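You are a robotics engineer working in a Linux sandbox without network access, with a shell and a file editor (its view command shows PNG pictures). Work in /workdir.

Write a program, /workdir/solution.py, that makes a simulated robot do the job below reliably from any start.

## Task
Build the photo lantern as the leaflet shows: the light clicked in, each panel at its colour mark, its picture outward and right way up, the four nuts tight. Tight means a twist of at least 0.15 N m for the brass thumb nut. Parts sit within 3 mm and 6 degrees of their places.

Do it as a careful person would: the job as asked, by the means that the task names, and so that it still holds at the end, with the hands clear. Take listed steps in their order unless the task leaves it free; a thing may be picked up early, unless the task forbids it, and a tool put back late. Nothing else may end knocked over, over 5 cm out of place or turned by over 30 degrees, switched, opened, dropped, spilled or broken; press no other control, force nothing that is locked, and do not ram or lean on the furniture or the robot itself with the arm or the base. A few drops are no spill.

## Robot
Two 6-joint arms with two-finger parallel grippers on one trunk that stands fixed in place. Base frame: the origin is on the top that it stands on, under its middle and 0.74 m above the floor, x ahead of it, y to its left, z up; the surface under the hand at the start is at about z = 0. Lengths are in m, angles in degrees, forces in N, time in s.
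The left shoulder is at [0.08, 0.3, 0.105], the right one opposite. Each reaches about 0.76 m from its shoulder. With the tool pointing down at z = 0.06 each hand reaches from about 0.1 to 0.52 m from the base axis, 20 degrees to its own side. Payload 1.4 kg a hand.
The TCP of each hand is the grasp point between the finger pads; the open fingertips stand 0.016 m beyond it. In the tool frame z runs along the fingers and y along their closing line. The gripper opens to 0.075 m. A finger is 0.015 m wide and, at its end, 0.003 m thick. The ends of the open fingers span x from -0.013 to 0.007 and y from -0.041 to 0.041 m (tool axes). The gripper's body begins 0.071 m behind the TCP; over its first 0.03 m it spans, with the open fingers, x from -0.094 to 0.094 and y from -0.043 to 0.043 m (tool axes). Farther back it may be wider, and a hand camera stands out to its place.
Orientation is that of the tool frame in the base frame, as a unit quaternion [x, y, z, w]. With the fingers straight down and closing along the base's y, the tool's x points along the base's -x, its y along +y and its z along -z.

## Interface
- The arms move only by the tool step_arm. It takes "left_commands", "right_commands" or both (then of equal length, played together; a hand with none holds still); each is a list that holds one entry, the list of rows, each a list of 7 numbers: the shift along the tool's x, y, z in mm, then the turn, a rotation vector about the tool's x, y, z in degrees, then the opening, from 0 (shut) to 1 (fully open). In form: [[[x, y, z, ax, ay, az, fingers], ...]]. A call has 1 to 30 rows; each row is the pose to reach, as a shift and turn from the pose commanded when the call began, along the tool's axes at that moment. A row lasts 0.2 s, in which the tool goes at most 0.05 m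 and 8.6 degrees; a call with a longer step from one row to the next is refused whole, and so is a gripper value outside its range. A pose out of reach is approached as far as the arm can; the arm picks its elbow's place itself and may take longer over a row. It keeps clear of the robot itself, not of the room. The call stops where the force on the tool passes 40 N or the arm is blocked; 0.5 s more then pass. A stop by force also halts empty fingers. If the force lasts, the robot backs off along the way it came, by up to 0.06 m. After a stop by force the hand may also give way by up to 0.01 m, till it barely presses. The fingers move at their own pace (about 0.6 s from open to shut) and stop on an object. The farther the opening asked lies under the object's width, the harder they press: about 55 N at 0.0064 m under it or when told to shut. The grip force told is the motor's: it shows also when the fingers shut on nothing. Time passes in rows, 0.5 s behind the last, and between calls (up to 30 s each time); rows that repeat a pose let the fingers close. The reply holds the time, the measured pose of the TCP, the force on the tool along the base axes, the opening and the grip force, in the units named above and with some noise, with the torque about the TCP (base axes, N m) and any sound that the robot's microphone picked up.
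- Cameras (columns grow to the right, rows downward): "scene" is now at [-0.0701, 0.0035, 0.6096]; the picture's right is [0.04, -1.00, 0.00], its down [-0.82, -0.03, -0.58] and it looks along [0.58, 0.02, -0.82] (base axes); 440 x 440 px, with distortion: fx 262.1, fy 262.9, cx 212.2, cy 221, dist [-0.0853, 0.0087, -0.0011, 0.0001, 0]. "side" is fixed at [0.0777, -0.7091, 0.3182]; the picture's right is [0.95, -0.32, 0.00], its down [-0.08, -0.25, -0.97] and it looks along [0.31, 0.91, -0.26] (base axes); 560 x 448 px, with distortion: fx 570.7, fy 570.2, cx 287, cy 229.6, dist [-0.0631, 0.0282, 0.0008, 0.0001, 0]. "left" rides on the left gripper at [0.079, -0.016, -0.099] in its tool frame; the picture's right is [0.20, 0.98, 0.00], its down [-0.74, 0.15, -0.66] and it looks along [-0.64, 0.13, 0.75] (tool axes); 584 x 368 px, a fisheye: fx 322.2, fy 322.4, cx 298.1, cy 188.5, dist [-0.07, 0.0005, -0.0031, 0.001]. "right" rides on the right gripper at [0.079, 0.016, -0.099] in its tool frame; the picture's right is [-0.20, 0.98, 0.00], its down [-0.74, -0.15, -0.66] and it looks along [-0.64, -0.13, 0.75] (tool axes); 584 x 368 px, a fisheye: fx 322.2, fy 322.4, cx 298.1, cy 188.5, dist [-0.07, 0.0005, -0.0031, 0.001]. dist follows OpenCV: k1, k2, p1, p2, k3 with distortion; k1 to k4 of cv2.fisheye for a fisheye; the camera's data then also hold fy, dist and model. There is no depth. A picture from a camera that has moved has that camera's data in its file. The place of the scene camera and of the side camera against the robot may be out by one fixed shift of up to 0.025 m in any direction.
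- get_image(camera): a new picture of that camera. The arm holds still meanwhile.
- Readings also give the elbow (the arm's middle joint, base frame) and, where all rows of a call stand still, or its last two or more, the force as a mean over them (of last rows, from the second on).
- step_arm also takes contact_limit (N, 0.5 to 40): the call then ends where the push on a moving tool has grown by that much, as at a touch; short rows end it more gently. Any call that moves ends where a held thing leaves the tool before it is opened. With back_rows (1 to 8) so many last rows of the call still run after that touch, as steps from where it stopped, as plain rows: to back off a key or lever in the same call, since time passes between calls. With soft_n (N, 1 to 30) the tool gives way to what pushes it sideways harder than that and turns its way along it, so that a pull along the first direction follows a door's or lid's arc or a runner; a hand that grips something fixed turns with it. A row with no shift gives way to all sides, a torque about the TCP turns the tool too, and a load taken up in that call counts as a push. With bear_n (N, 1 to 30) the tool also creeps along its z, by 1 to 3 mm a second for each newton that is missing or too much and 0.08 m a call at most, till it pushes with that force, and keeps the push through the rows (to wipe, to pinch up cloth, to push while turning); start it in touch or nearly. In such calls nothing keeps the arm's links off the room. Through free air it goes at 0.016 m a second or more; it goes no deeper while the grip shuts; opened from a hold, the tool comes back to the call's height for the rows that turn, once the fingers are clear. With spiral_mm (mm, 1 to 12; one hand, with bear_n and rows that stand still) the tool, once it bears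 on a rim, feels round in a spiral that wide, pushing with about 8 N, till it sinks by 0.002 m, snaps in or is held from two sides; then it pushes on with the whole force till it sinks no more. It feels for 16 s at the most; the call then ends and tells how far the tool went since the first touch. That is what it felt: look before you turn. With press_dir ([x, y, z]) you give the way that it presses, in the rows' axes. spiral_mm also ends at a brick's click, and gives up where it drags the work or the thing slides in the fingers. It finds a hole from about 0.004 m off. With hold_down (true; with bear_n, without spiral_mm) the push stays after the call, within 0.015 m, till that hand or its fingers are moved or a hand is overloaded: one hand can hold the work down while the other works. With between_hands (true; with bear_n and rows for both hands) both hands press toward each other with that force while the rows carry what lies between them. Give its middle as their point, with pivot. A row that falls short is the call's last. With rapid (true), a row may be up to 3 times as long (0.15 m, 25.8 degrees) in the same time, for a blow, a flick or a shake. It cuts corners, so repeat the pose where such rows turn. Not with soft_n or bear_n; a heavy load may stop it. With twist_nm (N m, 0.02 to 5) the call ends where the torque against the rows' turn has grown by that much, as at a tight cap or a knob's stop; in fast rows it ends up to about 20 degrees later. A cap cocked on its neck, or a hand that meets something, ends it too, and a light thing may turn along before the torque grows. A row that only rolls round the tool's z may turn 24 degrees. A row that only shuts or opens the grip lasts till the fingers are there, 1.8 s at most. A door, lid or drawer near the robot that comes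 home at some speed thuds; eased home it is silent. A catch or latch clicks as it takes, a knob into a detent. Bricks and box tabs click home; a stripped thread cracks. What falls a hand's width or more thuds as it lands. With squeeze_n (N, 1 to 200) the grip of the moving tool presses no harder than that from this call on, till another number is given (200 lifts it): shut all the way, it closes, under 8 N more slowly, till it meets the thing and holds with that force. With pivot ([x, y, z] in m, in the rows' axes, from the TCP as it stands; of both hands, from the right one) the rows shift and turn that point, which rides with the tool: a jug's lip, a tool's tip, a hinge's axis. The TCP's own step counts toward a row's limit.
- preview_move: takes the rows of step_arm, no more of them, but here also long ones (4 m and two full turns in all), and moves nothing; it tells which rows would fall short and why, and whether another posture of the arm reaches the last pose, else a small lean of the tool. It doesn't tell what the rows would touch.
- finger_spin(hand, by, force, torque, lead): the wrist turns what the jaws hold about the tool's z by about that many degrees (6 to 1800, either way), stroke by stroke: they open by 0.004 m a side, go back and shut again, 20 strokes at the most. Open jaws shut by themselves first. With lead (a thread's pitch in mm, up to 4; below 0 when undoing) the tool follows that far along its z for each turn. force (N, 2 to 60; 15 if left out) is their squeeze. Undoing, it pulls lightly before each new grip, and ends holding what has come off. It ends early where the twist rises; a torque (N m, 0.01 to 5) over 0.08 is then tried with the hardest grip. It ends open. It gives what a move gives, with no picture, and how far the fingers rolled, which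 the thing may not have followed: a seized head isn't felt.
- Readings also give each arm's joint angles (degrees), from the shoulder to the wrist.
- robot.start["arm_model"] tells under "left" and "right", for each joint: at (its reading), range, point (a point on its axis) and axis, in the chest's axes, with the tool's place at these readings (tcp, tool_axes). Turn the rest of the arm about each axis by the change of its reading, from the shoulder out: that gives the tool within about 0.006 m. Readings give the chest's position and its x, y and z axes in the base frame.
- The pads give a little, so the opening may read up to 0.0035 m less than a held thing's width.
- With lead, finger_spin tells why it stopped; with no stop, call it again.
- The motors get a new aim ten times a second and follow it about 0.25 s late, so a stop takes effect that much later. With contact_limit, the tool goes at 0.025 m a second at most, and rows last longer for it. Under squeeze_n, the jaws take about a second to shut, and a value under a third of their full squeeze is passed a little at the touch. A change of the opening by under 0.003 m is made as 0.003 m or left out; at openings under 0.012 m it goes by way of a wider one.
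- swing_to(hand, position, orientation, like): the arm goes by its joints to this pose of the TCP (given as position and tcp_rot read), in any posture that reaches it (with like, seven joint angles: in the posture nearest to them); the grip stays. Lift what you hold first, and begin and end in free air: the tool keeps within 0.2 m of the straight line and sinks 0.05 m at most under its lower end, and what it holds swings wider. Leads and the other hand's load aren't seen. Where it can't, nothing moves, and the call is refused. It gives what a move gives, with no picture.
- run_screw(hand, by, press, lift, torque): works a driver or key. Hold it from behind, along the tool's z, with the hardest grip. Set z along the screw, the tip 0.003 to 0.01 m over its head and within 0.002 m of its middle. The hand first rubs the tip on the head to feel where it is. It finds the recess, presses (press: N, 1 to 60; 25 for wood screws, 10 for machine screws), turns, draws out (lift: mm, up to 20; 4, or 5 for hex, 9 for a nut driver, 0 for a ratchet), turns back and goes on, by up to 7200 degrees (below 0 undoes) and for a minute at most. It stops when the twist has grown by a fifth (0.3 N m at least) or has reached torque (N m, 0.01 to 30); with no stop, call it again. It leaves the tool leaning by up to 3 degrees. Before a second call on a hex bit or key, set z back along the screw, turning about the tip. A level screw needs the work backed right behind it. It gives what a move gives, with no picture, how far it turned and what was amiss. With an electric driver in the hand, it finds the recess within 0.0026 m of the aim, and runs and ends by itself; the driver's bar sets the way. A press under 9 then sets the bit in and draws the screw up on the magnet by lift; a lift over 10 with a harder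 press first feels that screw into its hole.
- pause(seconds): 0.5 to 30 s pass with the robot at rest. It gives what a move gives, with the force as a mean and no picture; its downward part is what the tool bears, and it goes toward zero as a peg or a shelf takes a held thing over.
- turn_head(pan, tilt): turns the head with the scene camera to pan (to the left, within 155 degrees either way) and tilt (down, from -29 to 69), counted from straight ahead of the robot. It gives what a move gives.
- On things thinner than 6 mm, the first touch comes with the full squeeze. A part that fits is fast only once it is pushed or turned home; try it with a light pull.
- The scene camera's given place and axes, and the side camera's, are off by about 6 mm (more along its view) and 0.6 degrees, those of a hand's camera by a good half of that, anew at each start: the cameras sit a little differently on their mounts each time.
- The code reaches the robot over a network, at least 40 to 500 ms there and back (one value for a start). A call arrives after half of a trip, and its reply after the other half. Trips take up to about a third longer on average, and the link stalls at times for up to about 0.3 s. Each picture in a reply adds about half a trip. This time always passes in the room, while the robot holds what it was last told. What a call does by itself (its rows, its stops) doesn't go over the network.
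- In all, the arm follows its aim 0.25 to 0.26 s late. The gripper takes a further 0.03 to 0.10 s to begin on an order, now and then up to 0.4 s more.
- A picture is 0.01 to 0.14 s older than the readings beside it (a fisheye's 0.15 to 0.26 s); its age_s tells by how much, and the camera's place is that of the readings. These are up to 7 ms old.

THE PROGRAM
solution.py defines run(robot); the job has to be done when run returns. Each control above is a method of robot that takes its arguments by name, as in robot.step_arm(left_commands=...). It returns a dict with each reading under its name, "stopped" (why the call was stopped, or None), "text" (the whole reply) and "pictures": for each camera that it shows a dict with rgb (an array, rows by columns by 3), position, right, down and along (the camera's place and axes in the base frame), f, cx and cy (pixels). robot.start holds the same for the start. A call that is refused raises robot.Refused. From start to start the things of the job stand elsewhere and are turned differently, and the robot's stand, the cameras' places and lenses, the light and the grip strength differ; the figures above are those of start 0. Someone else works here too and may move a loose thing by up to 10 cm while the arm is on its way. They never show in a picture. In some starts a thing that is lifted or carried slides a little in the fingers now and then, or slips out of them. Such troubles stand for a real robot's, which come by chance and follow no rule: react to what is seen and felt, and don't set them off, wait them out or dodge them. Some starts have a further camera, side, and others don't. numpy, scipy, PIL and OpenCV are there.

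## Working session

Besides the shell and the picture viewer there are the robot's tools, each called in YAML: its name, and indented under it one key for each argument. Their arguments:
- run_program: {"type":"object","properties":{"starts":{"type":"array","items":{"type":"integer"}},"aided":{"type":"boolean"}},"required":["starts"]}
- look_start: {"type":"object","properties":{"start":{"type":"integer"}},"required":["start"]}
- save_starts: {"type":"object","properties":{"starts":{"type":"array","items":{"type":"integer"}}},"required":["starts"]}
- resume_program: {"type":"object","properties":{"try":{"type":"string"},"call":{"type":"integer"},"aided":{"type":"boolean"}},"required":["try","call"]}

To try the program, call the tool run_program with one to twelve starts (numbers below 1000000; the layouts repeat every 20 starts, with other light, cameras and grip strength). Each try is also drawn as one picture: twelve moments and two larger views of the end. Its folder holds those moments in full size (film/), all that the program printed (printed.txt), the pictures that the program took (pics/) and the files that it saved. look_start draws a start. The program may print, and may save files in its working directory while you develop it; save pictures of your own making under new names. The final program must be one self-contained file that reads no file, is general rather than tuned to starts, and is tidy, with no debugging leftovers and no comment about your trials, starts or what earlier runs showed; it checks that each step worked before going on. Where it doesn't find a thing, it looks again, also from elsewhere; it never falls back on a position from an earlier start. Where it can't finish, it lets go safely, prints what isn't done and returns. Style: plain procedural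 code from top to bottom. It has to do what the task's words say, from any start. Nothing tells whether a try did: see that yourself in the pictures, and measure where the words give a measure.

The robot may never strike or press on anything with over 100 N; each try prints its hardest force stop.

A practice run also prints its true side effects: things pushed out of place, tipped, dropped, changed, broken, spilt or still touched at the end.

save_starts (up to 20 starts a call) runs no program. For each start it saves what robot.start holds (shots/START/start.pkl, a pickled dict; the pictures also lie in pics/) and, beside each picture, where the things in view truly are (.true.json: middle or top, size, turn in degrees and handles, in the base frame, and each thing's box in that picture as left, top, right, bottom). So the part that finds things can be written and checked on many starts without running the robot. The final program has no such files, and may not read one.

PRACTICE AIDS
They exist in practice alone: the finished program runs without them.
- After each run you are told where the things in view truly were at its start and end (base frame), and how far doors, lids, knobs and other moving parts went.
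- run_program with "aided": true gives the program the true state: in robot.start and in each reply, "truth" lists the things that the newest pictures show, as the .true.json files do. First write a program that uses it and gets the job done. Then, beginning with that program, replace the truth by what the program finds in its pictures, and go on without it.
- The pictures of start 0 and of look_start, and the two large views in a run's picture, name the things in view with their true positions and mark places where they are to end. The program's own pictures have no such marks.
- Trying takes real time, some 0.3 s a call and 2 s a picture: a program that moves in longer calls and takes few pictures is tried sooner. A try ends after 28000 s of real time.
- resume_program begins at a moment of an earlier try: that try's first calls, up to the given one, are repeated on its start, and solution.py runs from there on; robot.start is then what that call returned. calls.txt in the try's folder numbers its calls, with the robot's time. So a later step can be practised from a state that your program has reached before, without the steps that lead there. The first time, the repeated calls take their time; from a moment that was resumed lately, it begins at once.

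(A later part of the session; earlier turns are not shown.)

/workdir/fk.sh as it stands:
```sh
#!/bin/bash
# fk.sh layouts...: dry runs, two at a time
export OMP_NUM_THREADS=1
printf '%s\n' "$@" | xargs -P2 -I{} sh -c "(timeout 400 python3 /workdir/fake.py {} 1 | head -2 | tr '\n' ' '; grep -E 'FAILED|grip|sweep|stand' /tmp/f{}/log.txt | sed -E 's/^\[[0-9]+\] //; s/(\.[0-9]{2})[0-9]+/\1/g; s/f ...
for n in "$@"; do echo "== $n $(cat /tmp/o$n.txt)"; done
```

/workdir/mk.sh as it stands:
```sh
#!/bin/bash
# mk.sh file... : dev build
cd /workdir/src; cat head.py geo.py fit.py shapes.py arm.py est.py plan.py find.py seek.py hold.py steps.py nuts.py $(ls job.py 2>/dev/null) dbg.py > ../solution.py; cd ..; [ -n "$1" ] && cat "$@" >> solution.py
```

```bash
cd /workdir && cat src/steps.py src/nuts.py src/job.py src/dbg.py
```

```text
# ---------------------------------------------------------------- the steps of the leaflet

def on_base(T, height=0.0):
    return place_of("base") @ lifted(T, height)


def back_off(name, T):
    """Lifts the held thing clear after a miss, which may have shifted the base."""
    glide(holder(name), holding(name, lifted(T, 9)))
    loosen("base", BASE_PLAY)


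def sits(name, goal, play=2.0):
    """Whether a part that was left at its goal is seen there, with both cameras or from other places."""
    if name not in things or holder(name) or np.hypot(*off_goal(name, on_base(goal))[:2]) > 6:
        return False
    middle = things[name]["shape"]["centre"]
    for hand in (None, *nearest_hands(goal[:3, 3])):
        put(name, on_base(goal), KINDS[kind_of(name)]["seat"], middle=middle)
        if hand:
            rest(other(hand))
            go_and_watch(hand, carry(on_base(goal), 1.7 * middle), [name])
        seen = observe([hand] if hand else HANDS, name, doubt=doubt_of(name, (0.1, 0.1, 8, 0.2, 0.2, 0.2)))
        off = difference(place_of(name), on_base(goal))
        log("PLACED", name, seen, off)  #DBG
        if seen and np.abs(off[:2]).max() < 2.5 and -play - 1 < off[2] < play and np.abs(off[3:5]).max() < 4:
            return True
    return False


def fit_light(name, goal):
    def grips_for(start):
        return [(hand, inv(pose(R=start)) @ grip((0, 0, 15.5), yaw, lean), pose((0, 0, BASE_TOP), turn(end - yaw) @ start[:3, :3]))
                for lean in (15, 22, 30, 38) for hand in nearest_hands(start[:3, 3]) for end in range(-180, 180, 15)
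                for yaw in bearing(hand, start[:3, 3]) + np.array([0, -40, 40])
                if abs(wrap(end - bearing(hand, (0, 0)))) < 80]

    take(name, grips_for, 115, ("board", "base"))
    hand, goal = holder(name), things[name]["goal"]
    travel(hand, holding(name, on_base(goal, 115)))
    check_hold(name)
    sight([look(hand)], name, doubt_of(name, SLIDE))
    glide(hand, holding(name, on_base(goal, CARRY)))
    go_and_watch(other(hand), (0, 0, 45), [name, "base"])
    measure_held(name)
    enter(name, lambda: on_base(goal, RING_TOP - BASE_TOP), [(0, 0, 0)], (0.5, 0.5), 5, 0.9)
    let_go(name, (1, 1, 1, 1, 1, 0.1), 22, 7)
    log("light", difference(place_of("light"), on_base(goal)))  #DBG
    click_light(hand, pose(on_base(goal, 25.5)[:3, 3], tool(hand)))


def click_light(hand, top):
    """Presses the top of the light with the shut fingers until it clicks."""
    tip = np.array([0, 0, FINGER_PROFILE[0, 0]])
    top = top @ pose(-tip)
    for _ in range(3):
        glide(hand, lifted(top, 14), jaws=6)
        learn_sag(hand)
        glide(hand, lifted(top, -3), 4)
        for force in (12, 19, 25, 30, 34):
            if link["snapped"] or np.linalg.norm(difference(tool(hand), top)[:3]) > 3 + force / 2:
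                break
            try:
                press(hand, tip, force, 3)
            except Failed:
                break
            log("   press", force, difference(tool(hand), top), arms[hand]["force"])  #DBG
        ease(hand)
        if link["snapped"]:
            break
    glide(hand, lifted(top, 30), 8)
    draw_off(hand, 70, 40)
    loosen("base", BASE_PLAY)
    if not link["snapped"]:
        raise Failed("the light didn't click in")


def fit_post(name, goal):
    entry = ROD_TOP - FLOOR
    take(name, lambda start: [(hand, grip((0, 0, height), yaw, lean), goal @ pose(R=turn(end - yaw)))
                              for lean in (22, 28, 34, 40, 46) for height in (64, 54) for hand in HANDS
                              for yaw in (0, -90, 90, 180) for end in (0, -90, 90)], entry + CARRY, ("base",))
    goal = things[name]["goal"]
    bring(name, on_base(goal), entry, ["base"])
    enter(name, lambda: on_base(goal, entry), [(0, 0, 0)], (0.7, 0.7), 8, 3.5)
    lower(name, on_base(goal))
    let_go(name, (0.6, 0.6, 2, 0.3, 0.3, 1.5), 75)


def slots_for(goal):
    """The two posts at a panel's goal, and the panel's pose with its foot level in the mouths of their slots."""
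    posts, mouths = [], []
    for y in (-45, 45):
        rod = carry(on_base(goal), (0, y, 0))
        posts.append(min(POSTS, key=lambda post: np.linalg.norm(place_of(post)[:3, 3] - rod)))
        T = place_of(posts[-1])
        inward = np.round(T[:3, :3].T @ on_base(goal)[:3, 1] * -np.sign(y))
        mouths.append(carry(T, inward * 8 + (0, 0, POST_HEIGHT)))
    along = mouths[1] - mouths[0]
    return posts, pose((mouths[0] + mouths[1]) / 2, turn(np.degrees(np.arctan2(-along[0], along[1]))))


def stand_and_regrip(name, G):
    """Stands the held panel on the mat between the loosened fingers, and takes it again with the grip G."""
    hand = holder(name)
    around, grips = fixtures(), (inv(in_holder(name)), G)
    spots = [np.array([x, y * SIDE_OF[hand], MAT_TOP]) for y in (125, 165, 205, 245, 285, 95) for x in (-30, -65, 0, 60)]
    best = (0.25, None)
    for spot in spots:
        for off in (0, 30, -30, 60, -60):
            T = pose(spot, turn(bearing(hand, spot) + off - heading(G[:3, 2])))
            edge = carry(T, [(0, y, 6) for y in range(-38, 39, 4)])
            room = min(distance(carry(inv(place), edge), shape) + 20 * (key in ("board", "room"))
                       for key, (shape, place) in around.items())
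            if room > 20 and best[0] < 1:
                stops = [lifted(T, height) @ each for height in (0, 30) for each in grips]
                best = max(best, (ease_at(hand, stops, 8, around, (), best[0]), T), key=lambda pair: pair[0])
    if best[1] is None:
        raise Failed("no place was found to stand the %s" % name)
    log("stand", best[0], six(best[1]))  #DBG
    touch_down(name, best[1])
    ease(hand)
    put(name, place_of(name), (1, 1, 1, 1, 1, 1))
    set_jaws(hand, 8)
    glide(hand, place_of(name) @ G, 2)
    learn_sag(hand)
    set_jaws(hand, 0)
    if arms[hand]["gap"] < 0.8:
        raise Failed("the %s fell over" % name)
    take_hold(hand, name, carry(G, PAD))
    loosen(name, doubt_of(name, SLIDE / 3))
    draw_off(hand, 28)


def take_panel(name, goal, fall, posts):
    """Takes a panel from its stand; where no one grip suits both the stand and the slots, it is changed on the way."""
    grips = [(hand, grip((0, 0, PANEL_HEIGHT - depth), yaw, first), grip((0, 0, PANEL_HEIGHT - depth), yaw, last))
             for first, last in [(lean, lean) for lean in (24, 30, 36, 42, 48)]
             + [(first, last) for first in (28, 20, 10) for last in (38, 44, 50, 55)]
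             for depth in (16, 24) for hand in HANDS[::-1] for yaw in (90, -90)]
    options = [(hand, G, goal @ later @ inv(G)) for hand, G, later in grips]
    hand, G, end = choose_grip(name, options, fall, ("base", *posts))
    pick(hand, name, G)
    if not np.allclose(end, goal):
        stand_and_regrip(name, inv(goal) @ end @ G)


def fit_panel(name, goal):
    """One corner goes into its slot first, well short of the slot's back; pushed there, it lets the other in."""
    things[name]["goal"] = goal
    entry = POST_TOP - BASE_TOP
    posts = slots_for(goal)[0]
    if not holder(name):
        take_panel(name, goal, entry + CARRY, posts)
    hand = holder(name)
    bring(name, on_base(goal), entry, posts)
    near = -np.sign(in_holder(name)[2, 1])
    corner = np.array([0, near * 38.4, 0])

    def tilted(inward, height, tilt):
        return slots_for(goal)[1] @ pose(corner + (0, -near * inward, height), rot((-near * tilt, 0, 0))) @ pose(-corner)

    for attempt in range(5):
        depth = sink(name, lambda: tilted(1.3, 0, 4.5), [corner, -corner], [(0.3, 0.9), (0.6, 9)], 4.5, posts)
        if depth < 2.5 and attempt:
            wiggle(name, tilted(1.3, -4.5, 4.5), (2.5, 0.5, 0), 0)
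            depth = -off_goal(name, tilted(1.3, 0, 4.5), corner)[2]
        if depth > 2.5:
            glide(hand, holding(name, tilted(-1.5, -5, 4.5)), 1)
            log("   pushed", difference(place_of(name), tilted(0, -5, 4.5)), arms[hand]["force"])  #DBG
            follow(hand, [need(hand, holding(name, tilted(-1.5, -5 - k * 0.5, 4.5 - k * 0.5))) for k in range(1, 10)])
            for spin in (0, 2, 3.5):
                if spin:
                    wiggle(name, tilted(-1.5, -7, 0), (0.5, 1, 0), spin, corner)
                depth = -off_goal(name, tilted(0, 0, 0), -corner)[2]
                log("   second", spin, depth, difference(place_of(name), tilted(0, 0, 0)), arms[hand]["force"])  #DBG
                if depth > 5:
                    break
            if depth > 5:
                break
        back_off(name, tilted(1.3, 0, 4.5))
        for post in posts:
            loosen(post, (0.5, 0.5, 0, 0.3, 0.3, 1.5))
    else:
        raise Failed("the %s didn't go into its slots" % name)
    measure_held(name, posts)
    lower(name, on_base(goal))
    let_go(name, (0.6, 0.6, 2, 0.3, 0.3, 1.5), 50)
    for post in posts:
        loosen(post, (0.5, 0.5, 0, 0.3, 0.3, 1.5))


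def fit_roof(name, goal):
    entry = ROD_TOP - POST_TOP
    take(name, lambda start: [(hand, grip((0, 0, 29), yaw, lean), goal @ pose(R=turn(end)))
                              for lean in (18, 26, 34) for hand in HANDS
                              for yaw in bearing(hand, start[:3, 3]) + ASIDE[:7] - rvec(start)[2]
                              for end in (0, 90, 180, 270) if abs(wrap(end + yaw - bearing(hand, (0, 0)))) < 50],
         entry + CARRY, ("base",))
    goal = things[name]["goal"]
    bring(name, on_base(goal), entry, ["base"])
    enter(name, lambda: on_base(goal, entry), np.c_[RODS, np.zeros(4)], (0.9, 0.9), 9, 5)
    lower(name, on_base(goal))
    let_go(name, (0.6, 0.6, 2, 0.3, 0.3, 1.5), 35)
    things["base"]["shape"] = base_shape(roofed=True)


# ---------------------------------------------------------------- the nuts

KNURL = np.array([0, 0, 14.0])
PITCH = 0.8
# The twist (N m) that a nut is given, well over the 0.15 that it needs.
TIGHT = 0.32
LANTERN = ("board", "base", "roof", *POSTS, *PANELS)


def at_rod(rod, height, yaw, lean):
    """The tool's pose with its pads on the knurl of a nut whose foot is at this height on a rod."""
    return on_base(pose((*rod, height))) @ grip(KNURL, yaw, lean)


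def widest_sweep(hand, name, rod):
    """The stances (bearing, lean) of the longest clockwise stroke that a hand can make round a rod."""
    around = {key: part for key, part in fixtures().items() if key != name}
    best = []
    for lean in (24, 30, 18, 36, 42):
        sweep = []
        for yaw in bearing(hand, rod) + np.arange(75, -76, -10):
            free = ease_at(hand, [at_rod(rod, ROOF_TOP + 2, yaw, lean)], NUT_WIDTH + 10, around, LANTERN, 0.9) > 0.9
            sweep = sweep + [(yaw, lean)] if free else []
            best = max(best, sweep, key=len)
        if len(best) > 13:
            break
    return np.array(best)


def arc(hand, rod, height, first, last, step, near):
    path = []
    for yaw, lean in np.linspace(first, last, int(np.linalg.norm(last - first) / step) + 2)[1:]:
        near = need(hand, at_rod(rod, height, yaw, lean), near)
        path.append(near)
    return path


def stance(hand):
    """The bearing and the lean of a hand's fingers."""
    T = tool_at(hand, arms[hand]["goal"])
    ahead = np.cross(T[:3, 1], (0, 0, 1))
    return np.array([heading(ahead), np.degrees(np.arctan2(T[:3, 2] @ ahead, -T[2, 2]))])


def stroke(hand, rod, height, first, last):
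    """Opens the fingers, swings them back round the rod to first, grips and turns to last."""
    here = [arms[hand]["goal"]] * 2
    now = first + wrap(stance(hand) - first)
    back = arc(hand, rod, height, now, first, 17, here[0])
    forth = arc(hand, rod, height, first, last, 14, back[-1])
    jaws = [NUT_WIDTH + 10] * (len(here + back) + 1) + [NUT_WIDTH - 4.5] * (len(forth) + 2)
    play(hand, lead_along(hand, here + back + back[-1:] * 3 + forth), jaws, rapid=True)


def firm_stroke(hand, rod, first, last, twist):
    """Turns a nut in short steps with the hardest grip; True once it resists with this twist."""
    set_jaws(hand, NUT_WIDTH + 10)
    follow(hand, arc(hand, rod, ROOF_TOP, first + wrap(stance(hand) - first), first, 7, arms[hand]["goal"]))
    set_jaws(hand, 0)
    for q in arc(hand, rod, ROOF_TOP, first, last, 5, arms[hand]["goal"]):
        follow(hand, [q])
        log_stroke(hand, "f")  #DBG
        if arms[hand]["torque"][2] > twist:
            return True
    return False


def set_nut(name, goal):
    """Sets a nut on its rod, collar down, and starts it on the thread."""
    entry, rod = ROD_TOP - ROOF_TOP, goal[:2, 3]
    take(name, lambda start: [(hand, grip(KNURL, yaw, lean), pose((*rod, ROOF_TOP), turn(bearing(hand, rod) + end - yaw)))
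                              for lean in (24, 30, 18, 36, 42, 12) for hand in nearest_hands(start[:3, 3])
                              for end in (25, 0, 55) for yaw in bearing(hand, start[:3, 3]) + ASIDE - rvec(start)[2]],
         entry + CARRY, (*LANTERN, "room"))
    hand, goal = holder(name), things[name]["goal"]
    turned = [reach(hand, holding(name, on_base(goal) @ pose(R=turn(-angle))))[0] for angle in (30, 60)]
    bring(name, on_base(goal), entry, ["base", "roof"], turned)
    enter(name, lambda: on_base(goal, entry), [(0, 0, 0)], (0.6, 0.6), 7, 2)
    height = place_of(name)[2, 3]
    path = [arms[hand]["goal"]]
    for angle in range(6, 61, 6):
        q, margin = reach(hand, holding(name, on_base(pose((*rod, height - 3), turn(-angle) @ goal[:3, :3]))), path[-1])
        if margin < 2:
            break
        path.append(q)
    follow(hand, path)
    let_go(name, np.ones(6), 26)


def nut_height(name, hand):
    """How far a nut on its rod stands over the roof, seen by the other hand's camera."""
    loosen(name, (0.2, 0.2, 0.7, 0.2, 0.2, 0.1))
    if not observe([other(hand)], name, "roof"):
        log("   nut not seen")  #DBG
    log("   height", (inv(place_of("roof")) @ place_of(name))[2, 3] - ROOF_PLATE)  #DBG
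    return (inv(place_of("roof")) @ place_of(name))[2, 3] - ROOF_PLATE


def tighten(name, goal):
    """Runs a nut down its rod, stroke by stroke, with the hand that turns it best."""
    rod = goal[:2, 3]
    near = min(HANDS, key=lambda hand: np.linalg.norm(tool(hand)[:2, 3] - rod))
    sweeps = {hand: widest_sweep(hand, name, rod) for hand in HANDS}
    hand = max(HANDS, key=lambda hand: len(sweeps[hand]) + 4.5 * (hand == near))
    if len(sweeps[hand]) < 5:
        raise Failed("there is no room to turn the %s" % name)
    first, last = sweeps[hand][[0, -1]]
    if hand != near:
        rest(near)
    height = place_of(name)[2, 3]
    travel(hand, at_rod(rod, height + 24, *(first + last) / 2), NUT_WIDTH + 22)
    later = [reach(hand, at_rod(rod, ROOF_TOP, *between))[0] for between in np.linspace(first, last, 5)]
    go_and_watch(other(hand), np.array([*rod, height + 8]), [name, "roof"], later)
    observe(HANDS, name, "roof")
    for above in (10, 0):
        glide(hand, at_rod(rod, height + above, *(first + last) / 2), 6, NUT_WIDTH + 12)
        learn_sag(hand, 0.8)
    log("sweep", hand, first, last, nut_truth())  #DBG
    drop = PITCH * (first - last)[0] / 360
    twists = []
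    for _ in range(6):
        for _ in range(int(max(nut_height(name, hand), 0) / drop + 1.3)):
            stroke(hand, rod, max(place_of(name)[2, 3] - 1.5, ROOF_TOP), first, last)
            twists.append(arms[hand]["torque"][2])
            things[name]["pose"] = lifted(things[name]["pose"], -min(drop, place_of(name)[2, 3] - ROOF_TOP))
        log("   twists", np.array(twists), nut_truth())  #DBG
        if nut_height(name, hand) < 0.7 and firm_stroke(hand, rod, first, last, np.median(twists[:8]) + TIGHT):
            break
    else:
        raise Failed("the %s didn't get tight" % name)
    ease(hand)
    set_jaws(hand, NUT_WIDTH + 12)
    draw_off(hand, 24)
    if not sits(name, goal, 1.8):
        raise Failed("the %s isn't down on the roof" % name)
    after_tight(name)  #DBG


# ---------------------------------------------------------------- the job

def regroup(name):
    """After a failure: a part that has left the fingers may be at either end of its way, or else anywhere."""
    if not holder(name):
        return
    try:
        check_hold(name)
        loosen(name, doubt_of(name, SLIDE / 3))
    except Failed:
        log("LOST", name)  #DBG
        spot, thing = place_of(name)[:2, 3], things[name]
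        ends = [T for T in (thing["start"], thing.get("goal", thing["start"])) if np.hypot(*(spot - T[:2, 3])) < 15]
        if ends:
            put_loose(name, pose((*spot, ends[0][2, 3]), ends[0]))
        else:
            del things[name]


def place(name, goal, fit, again):
    """Fits a part at its goal, unless it is there already, and checks it."""
    def done():
        seen = sits(name, goal, 3.5 if name in NUTS else 2.0)
        return link["snapped"] if name == "light" else seen

    if not done():
        if again and name not in loose:
            loose.append(name)
        if name in loose and not holder(name):
            locate(name, again)
        fit(name, goal)
        if not done():
            raise Failed("the %s doesn't sit in its place" % name)
    if name in loose:
        loose.remove(name)


def insist(name, goal, fit):
    """Does a step, and tries again after a failure."""
    tried.clear()
    for attempt in range(6):
        try:
            return tighten(name, goal) if fit is tighten else place(name, goal, fit, attempt > 0)
        except Failed as trouble:
            log("FAILED", trouble)  #DBG
            regroup(name)
            if attempt == 5:
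                raise


def leaflet(panels):
    """The steps in their order: the words for each, its part, the part's goal on the base, and how it is done."""
    steps = [("the light", "light", pose((0, 0, LIGHT_SEAT)), fit_light)]
    for n, (k, rod) in enumerate(((1, 3), (2, 0), (0, 2), (3, 1))):
        steps.append(("post %d" % (n + 1), POSTS[k], pose((*RODS[rod], FLOOR)), fit_post))
    for colour in ("blue", "green", "yellow", "red"):
        goal = pose(R=turn(SIDES[colour])) @ pose((45, 0, BASE_TOP))
        steps.append(("the %s panel" % colour, panels.get(colour), goal, fit_panel))
    steps.append(("the roof", "roof", pose((0, 0, POST_TOP)), fit_roof))
    for n, rod in enumerate(RODS[[0, 3, 1, 2]]):
        steps.append(("setting nut %d" % (n + 1), NUTS[n], pose((*rod, ROOF_TOP + 3)), set_nut))
        steps.append(("tightening nut %d" % (n + 1), NUTS[n], pose((*rod, ROOF_TOP)), tighten))
    return steps


def stand_down():
    """Sets down what is still held, opens the fingers and parks both arms, as far as that can be done."""
    for hand in HANDS:
        for name in load_of(hand):
            for spot in free_spots(name, hand):
                with suppress(Failed):
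                    touch_down(name, resting(name, place_of(name)[:3, :3], spot))
                    break
            with suppress(Failed):
                let_go(name, np.full(6, 5.0), 60, 14)
    for hand in HANDS:
        with suppress(Failed):
            set_jaws(hand, max(arms[hand]["jaws"], arms[hand]["gap"] + 10))
            rest(hand)


def run(robot):
    steps = leaflet({})
    try:
        find_kit(robot)
        checkpoint("kit")  #DBG
        loose.extend(["light", "roof", *NUTS])
        steps = leaflet(panels_by_colour())
        steps = dev_steps(steps)  #DBG
        while steps:
            insist(*steps[0][1:])
            checkpoint(steps[0][1].replace(" ", "") + "t" * (steps[0][3] is tighten))  #DBG
            steps.pop(0)
        print("The lantern is built.")
    except Failed as trouble:
        print("Stopped: %s. Not done: %s." % (trouble, ", ".join(step[0] for step in steps)))
        log("GAVE UP", trouble)  #DBG
    if "base" in things:
        stand_down()


import pickle, os, time
np.set_printoptions(suppress=True, linewidth=220, precision=2)
DBG = {"n": 0, "last": None, "truth": None, "time": 0}
def log(*a):
    with open(DBG.get("logfile", "log.txt"), "a") as f: print(f"[{DBG['n']+DBG.get('first',0)}]", *a, file=f)
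def log_reply(hand, reply):
    extra = [l for l in reply["text"].split("\n") if l and not l.startswith(("time", "left_", "right_", "chest", "head", "left joints", "right joints"))]
    if extra: log("   TEXT", extra)
def log_pic(pic):
    pic["n"] = DBG["n"] + DBG.get("first", 0)
def log_sight(name, views, z, L, share, count, good):
    log("   sight", "".join(v[0]["hand"][0] for v in views), name, "ok" if good else "BAD", f"{share:.2f} {count} z2={z@z:.1f}", (L @ z)[:6].round(1))
    for view in views:
        if "hook" in DBG: DBG["hook"](view[0], name, view, z, good)
def truth(word):
    return [o for o in DBG["truth"] or link["robot"].start.get("truth", []) if word in o["name"]]
def nut_truth():
    return [(o['centre'][2], o.get('yaw'), o.get('tilt')) for o in truth('nut') if o['centre'][2] > .09] + [(o['centre'][:2], o['yaw']) for o in truth('lantern base')]
def log_stroke(hand, n):
    A, r = arms[hand], DBG["last"]
    u = np.linalg.solve(jacobian(hand, A["q"], PAD), (0, 0, 0, 0, 0, 1.0)); lag = A["aim"] - A["sag"] - A["q"]
    log("   stroke", n, "tz", A["torque"][2], "work %.2f" % (lag * STIFFNESS @ u), "lag6 %.2f" % lag[5], "F", A["force"], r[hand + "_gripper_force"], "gap %.1f" % A["gap"], [o.get('yaw') for o in truth('nut') if o['centre'][2] > .09])
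def after_tight(*a): pass
def dev_steps(steps): return steps
class Recorder:
    def __init__(s, robot):
        s.r = robot; s.start = robot.start; s.Refused = robot.Refused
        if "hook" not in DBG: pickle.dump(dict(robot.start), open("log.pkl", "wb"))
    def __getattr__(s, k):
        def call(**kw):
            r = getattr(s.r, k)(**kw); DBG["n"] += 1
            if "time" in r: DBG["last"] = r; DBG["time"] = r["time"]
            if r.get("truth"): DBG["truth"] = r["truth"]
            if "hook" not in DBG:
                with open("log.pkl", "ab") as f: pickle.dump((k, kw, r), f)
            return r
        return call
def checkpoint(tag):
    log("CHECKPOINT", tag, "t", DBG["time"], "cpu %.0f" % time.process_time(), time.strftime("%H:%M"))
    if "hook" in DBG: return
    pickle.dump(dict(loose=loose, arms=arms, belief=belief, things=things, link={k: v for k, v in link.items() if k not in ("robot", "reply")}, n=DBG["n"] + DBG.get("first", 0)), open(f"cp_{tag}.pkl", "wb"))
def restore(robot, path):
    c = pickle.load(open(path, "rb")); arms.update(c["arms"]); belief.update(c["belief"]); things.update(c["things"]); link.update(c["link"]); loose[:] = c.get("loose", []); link["robot"] = robot; DBG["first"] = c["n"]
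main = run
def run(robot):
    rec = Recorder(robot); link["robot"] = rec
    try: main(rec); log("FINISHED", DBG["time"])
    except BaseException as e:
        import traceback; log(traceback.format_exc()); print("ENDED", repr(e)[:200])
```

```bash
cd /workdir && ./mk.sh; ./fk.sh 1 2>&1 | tail -5; ./mk.sh; tail -3 solution.py; cat sm.sh; cat src/exp20.py; cat src/exp21.py
```

```text
== 1 The lantern is built. time 1042 calls 594 light 1.0 left |post 1 1.0 left |post 2 1.0 left |post 0 1.0 left |post 3 1.0 left |panel 0 1.0 right |stand 1.0 [ 60. -125. 10. 0. 0. -174.09]|panel 2 1.0 right |stand 1.0 [ 60. -125. 10. 0. 0. 5.91]|panel 1 1.0 left |panel 3 1.0 right |roof 1.0 left |nut 0 1.0 right |sweep right 30. 119.44..-10.56|nut 1 1.0 left |sweep left 24. 25.42..-124.58|nut 2 1.0 right |sweep right 24. 139.6..-10.4|nut 3 1.0 right |sweep right 24. 133...-17.|
    try: main(rec); log("FINISHED", DBG["time"])
    except BaseException as e:
        import traceback; log(traceback.format_exc()); print("ENDED", repr(e)[:200])
#!/bin/bash
# sm.sh NNN : troubles of each try of a batch
for d in $(ls -d runs/$1_* | sort -V); do echo "== ${d#runs/} $(grep CHECKP $d/log.txt | tail -1 | awk '{print $3,$1,$5,$7,$8}') $(grep -c "] FINISHED" $d/log.txt)"; grep -E "FAILED|LOST|heard: (th|cr)|MOVED" $d/log.txt | sed -E "s/ +/ /g; s/TEXT //; s/; the commanded.*//; s/stopped in row//g" | cut -c1-${W:-100} | awk '{k=$0; sub(/^\[[0-9]+\]/,"",k); if(k!=p)print; p=k}' | head -${N:-9}; done
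# drop tests
_follow=follow
def follow(hand, path, jaws=None):
    load=load_of(hand); rng=DBG.setdefault('rng',np.random.default_rng(int(link['robot'].start['pictures']['scene']['rgb'].sum())%9973))
    if load and len(path)>6 and sys._getframe(1).f_code.co_name=='travel' and sys._getframe(2).f_code.co_name!='touch_down' and kind_of(load[0]) in DROPS and load[0] not in DBG.setdefault('dropped',[]):
        DBG['dropped'].append(load[0]); k=int(rng.uniform(.1,.8)*len(path))+1
        _follow(hand,path[:k],jaws); log('DROP',load[0],six(place_of(load[0])))
        set_jaws(hand,things[load[0]]['width']+6); set_jaws(hand,things[load[0]]['width']+6); set_jaws(hand,0)
        raise Failed('dropped')
    _follow(hand,path,jaws)
import sys
DROPS=('light','post')
def dev_steps(steps): return steps[:5]
# drop data
def main(robot):
    find_kit(robot); loose.extend(["light","roof",*NUTS]); panels=panels_by_colour(); survey('light')
    rng=np.random.default_rng(int(robot.start['pictures']['scene']['rgb'].sum())%9973); out=[]
    steps=leaflet(panels)
    for _,name,goal,fit in steps[1:9]:
        try:
            tried.clear()
            if name in POSTS:
                take(name, lambda start: [(hand, grip((0, 0, 64), yaw, lean), goal @ pose(R=turn(end - yaw))) for lean in (22, 28, 34, 40, 46) for hand in HANDS for yaw in (0, -90, 90) for end in (0, -90, 90)], 126, ("base",)); g=things[name]['goal']
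            else:
                take_panel(name,goal,110,[]); g=goal
            hand=holder(name); T=holding(name,lifted(g,120)); path=route(hand,need(hand,T,reach(hand,T)[0]),20)
            k=int(rng.uniform(0,.9)*len(path))+1
            follow(hand,path[:k]); log('DROP',name,six(place_of(name)))
            for _ in range(2): set_jaws(hand,things[name]['width']+6)
            p=place_of(name)[:3,3]; del things[name]
            draw_off(hand,40)
            pic,T=overview(); tr=DBG['truth']; views=[(pic,T)]
            for target in sorted([(-60, -170), (-60, 170), (70, -130), (70, 130), (0,0)],key=lambda t:np.hypot(*(p[:2]-t)))[:2]:
                v=view_from(nearest_hands(target)[0], np.array([*target, MAT_TOP]))
                if v: views.append(v)
            log('TRUTH',name,[(o['name'],o['centre'],o.get('yaw'),o.get('tilt')) for o in tr if kind_of(name) in o['name']])
            out.append(dict(name=name,p=p,truth=tr,views=[({k:v for k,v in pic.items() if isinstance(k,str) and k not in('colours','slopes')},T) for pic,T in views],things={n:place_of(n) for n in things}))
            pickle.dump(out,open('drops.pkl','wb'))
        except Failed as e: log('FAILED',e)
```

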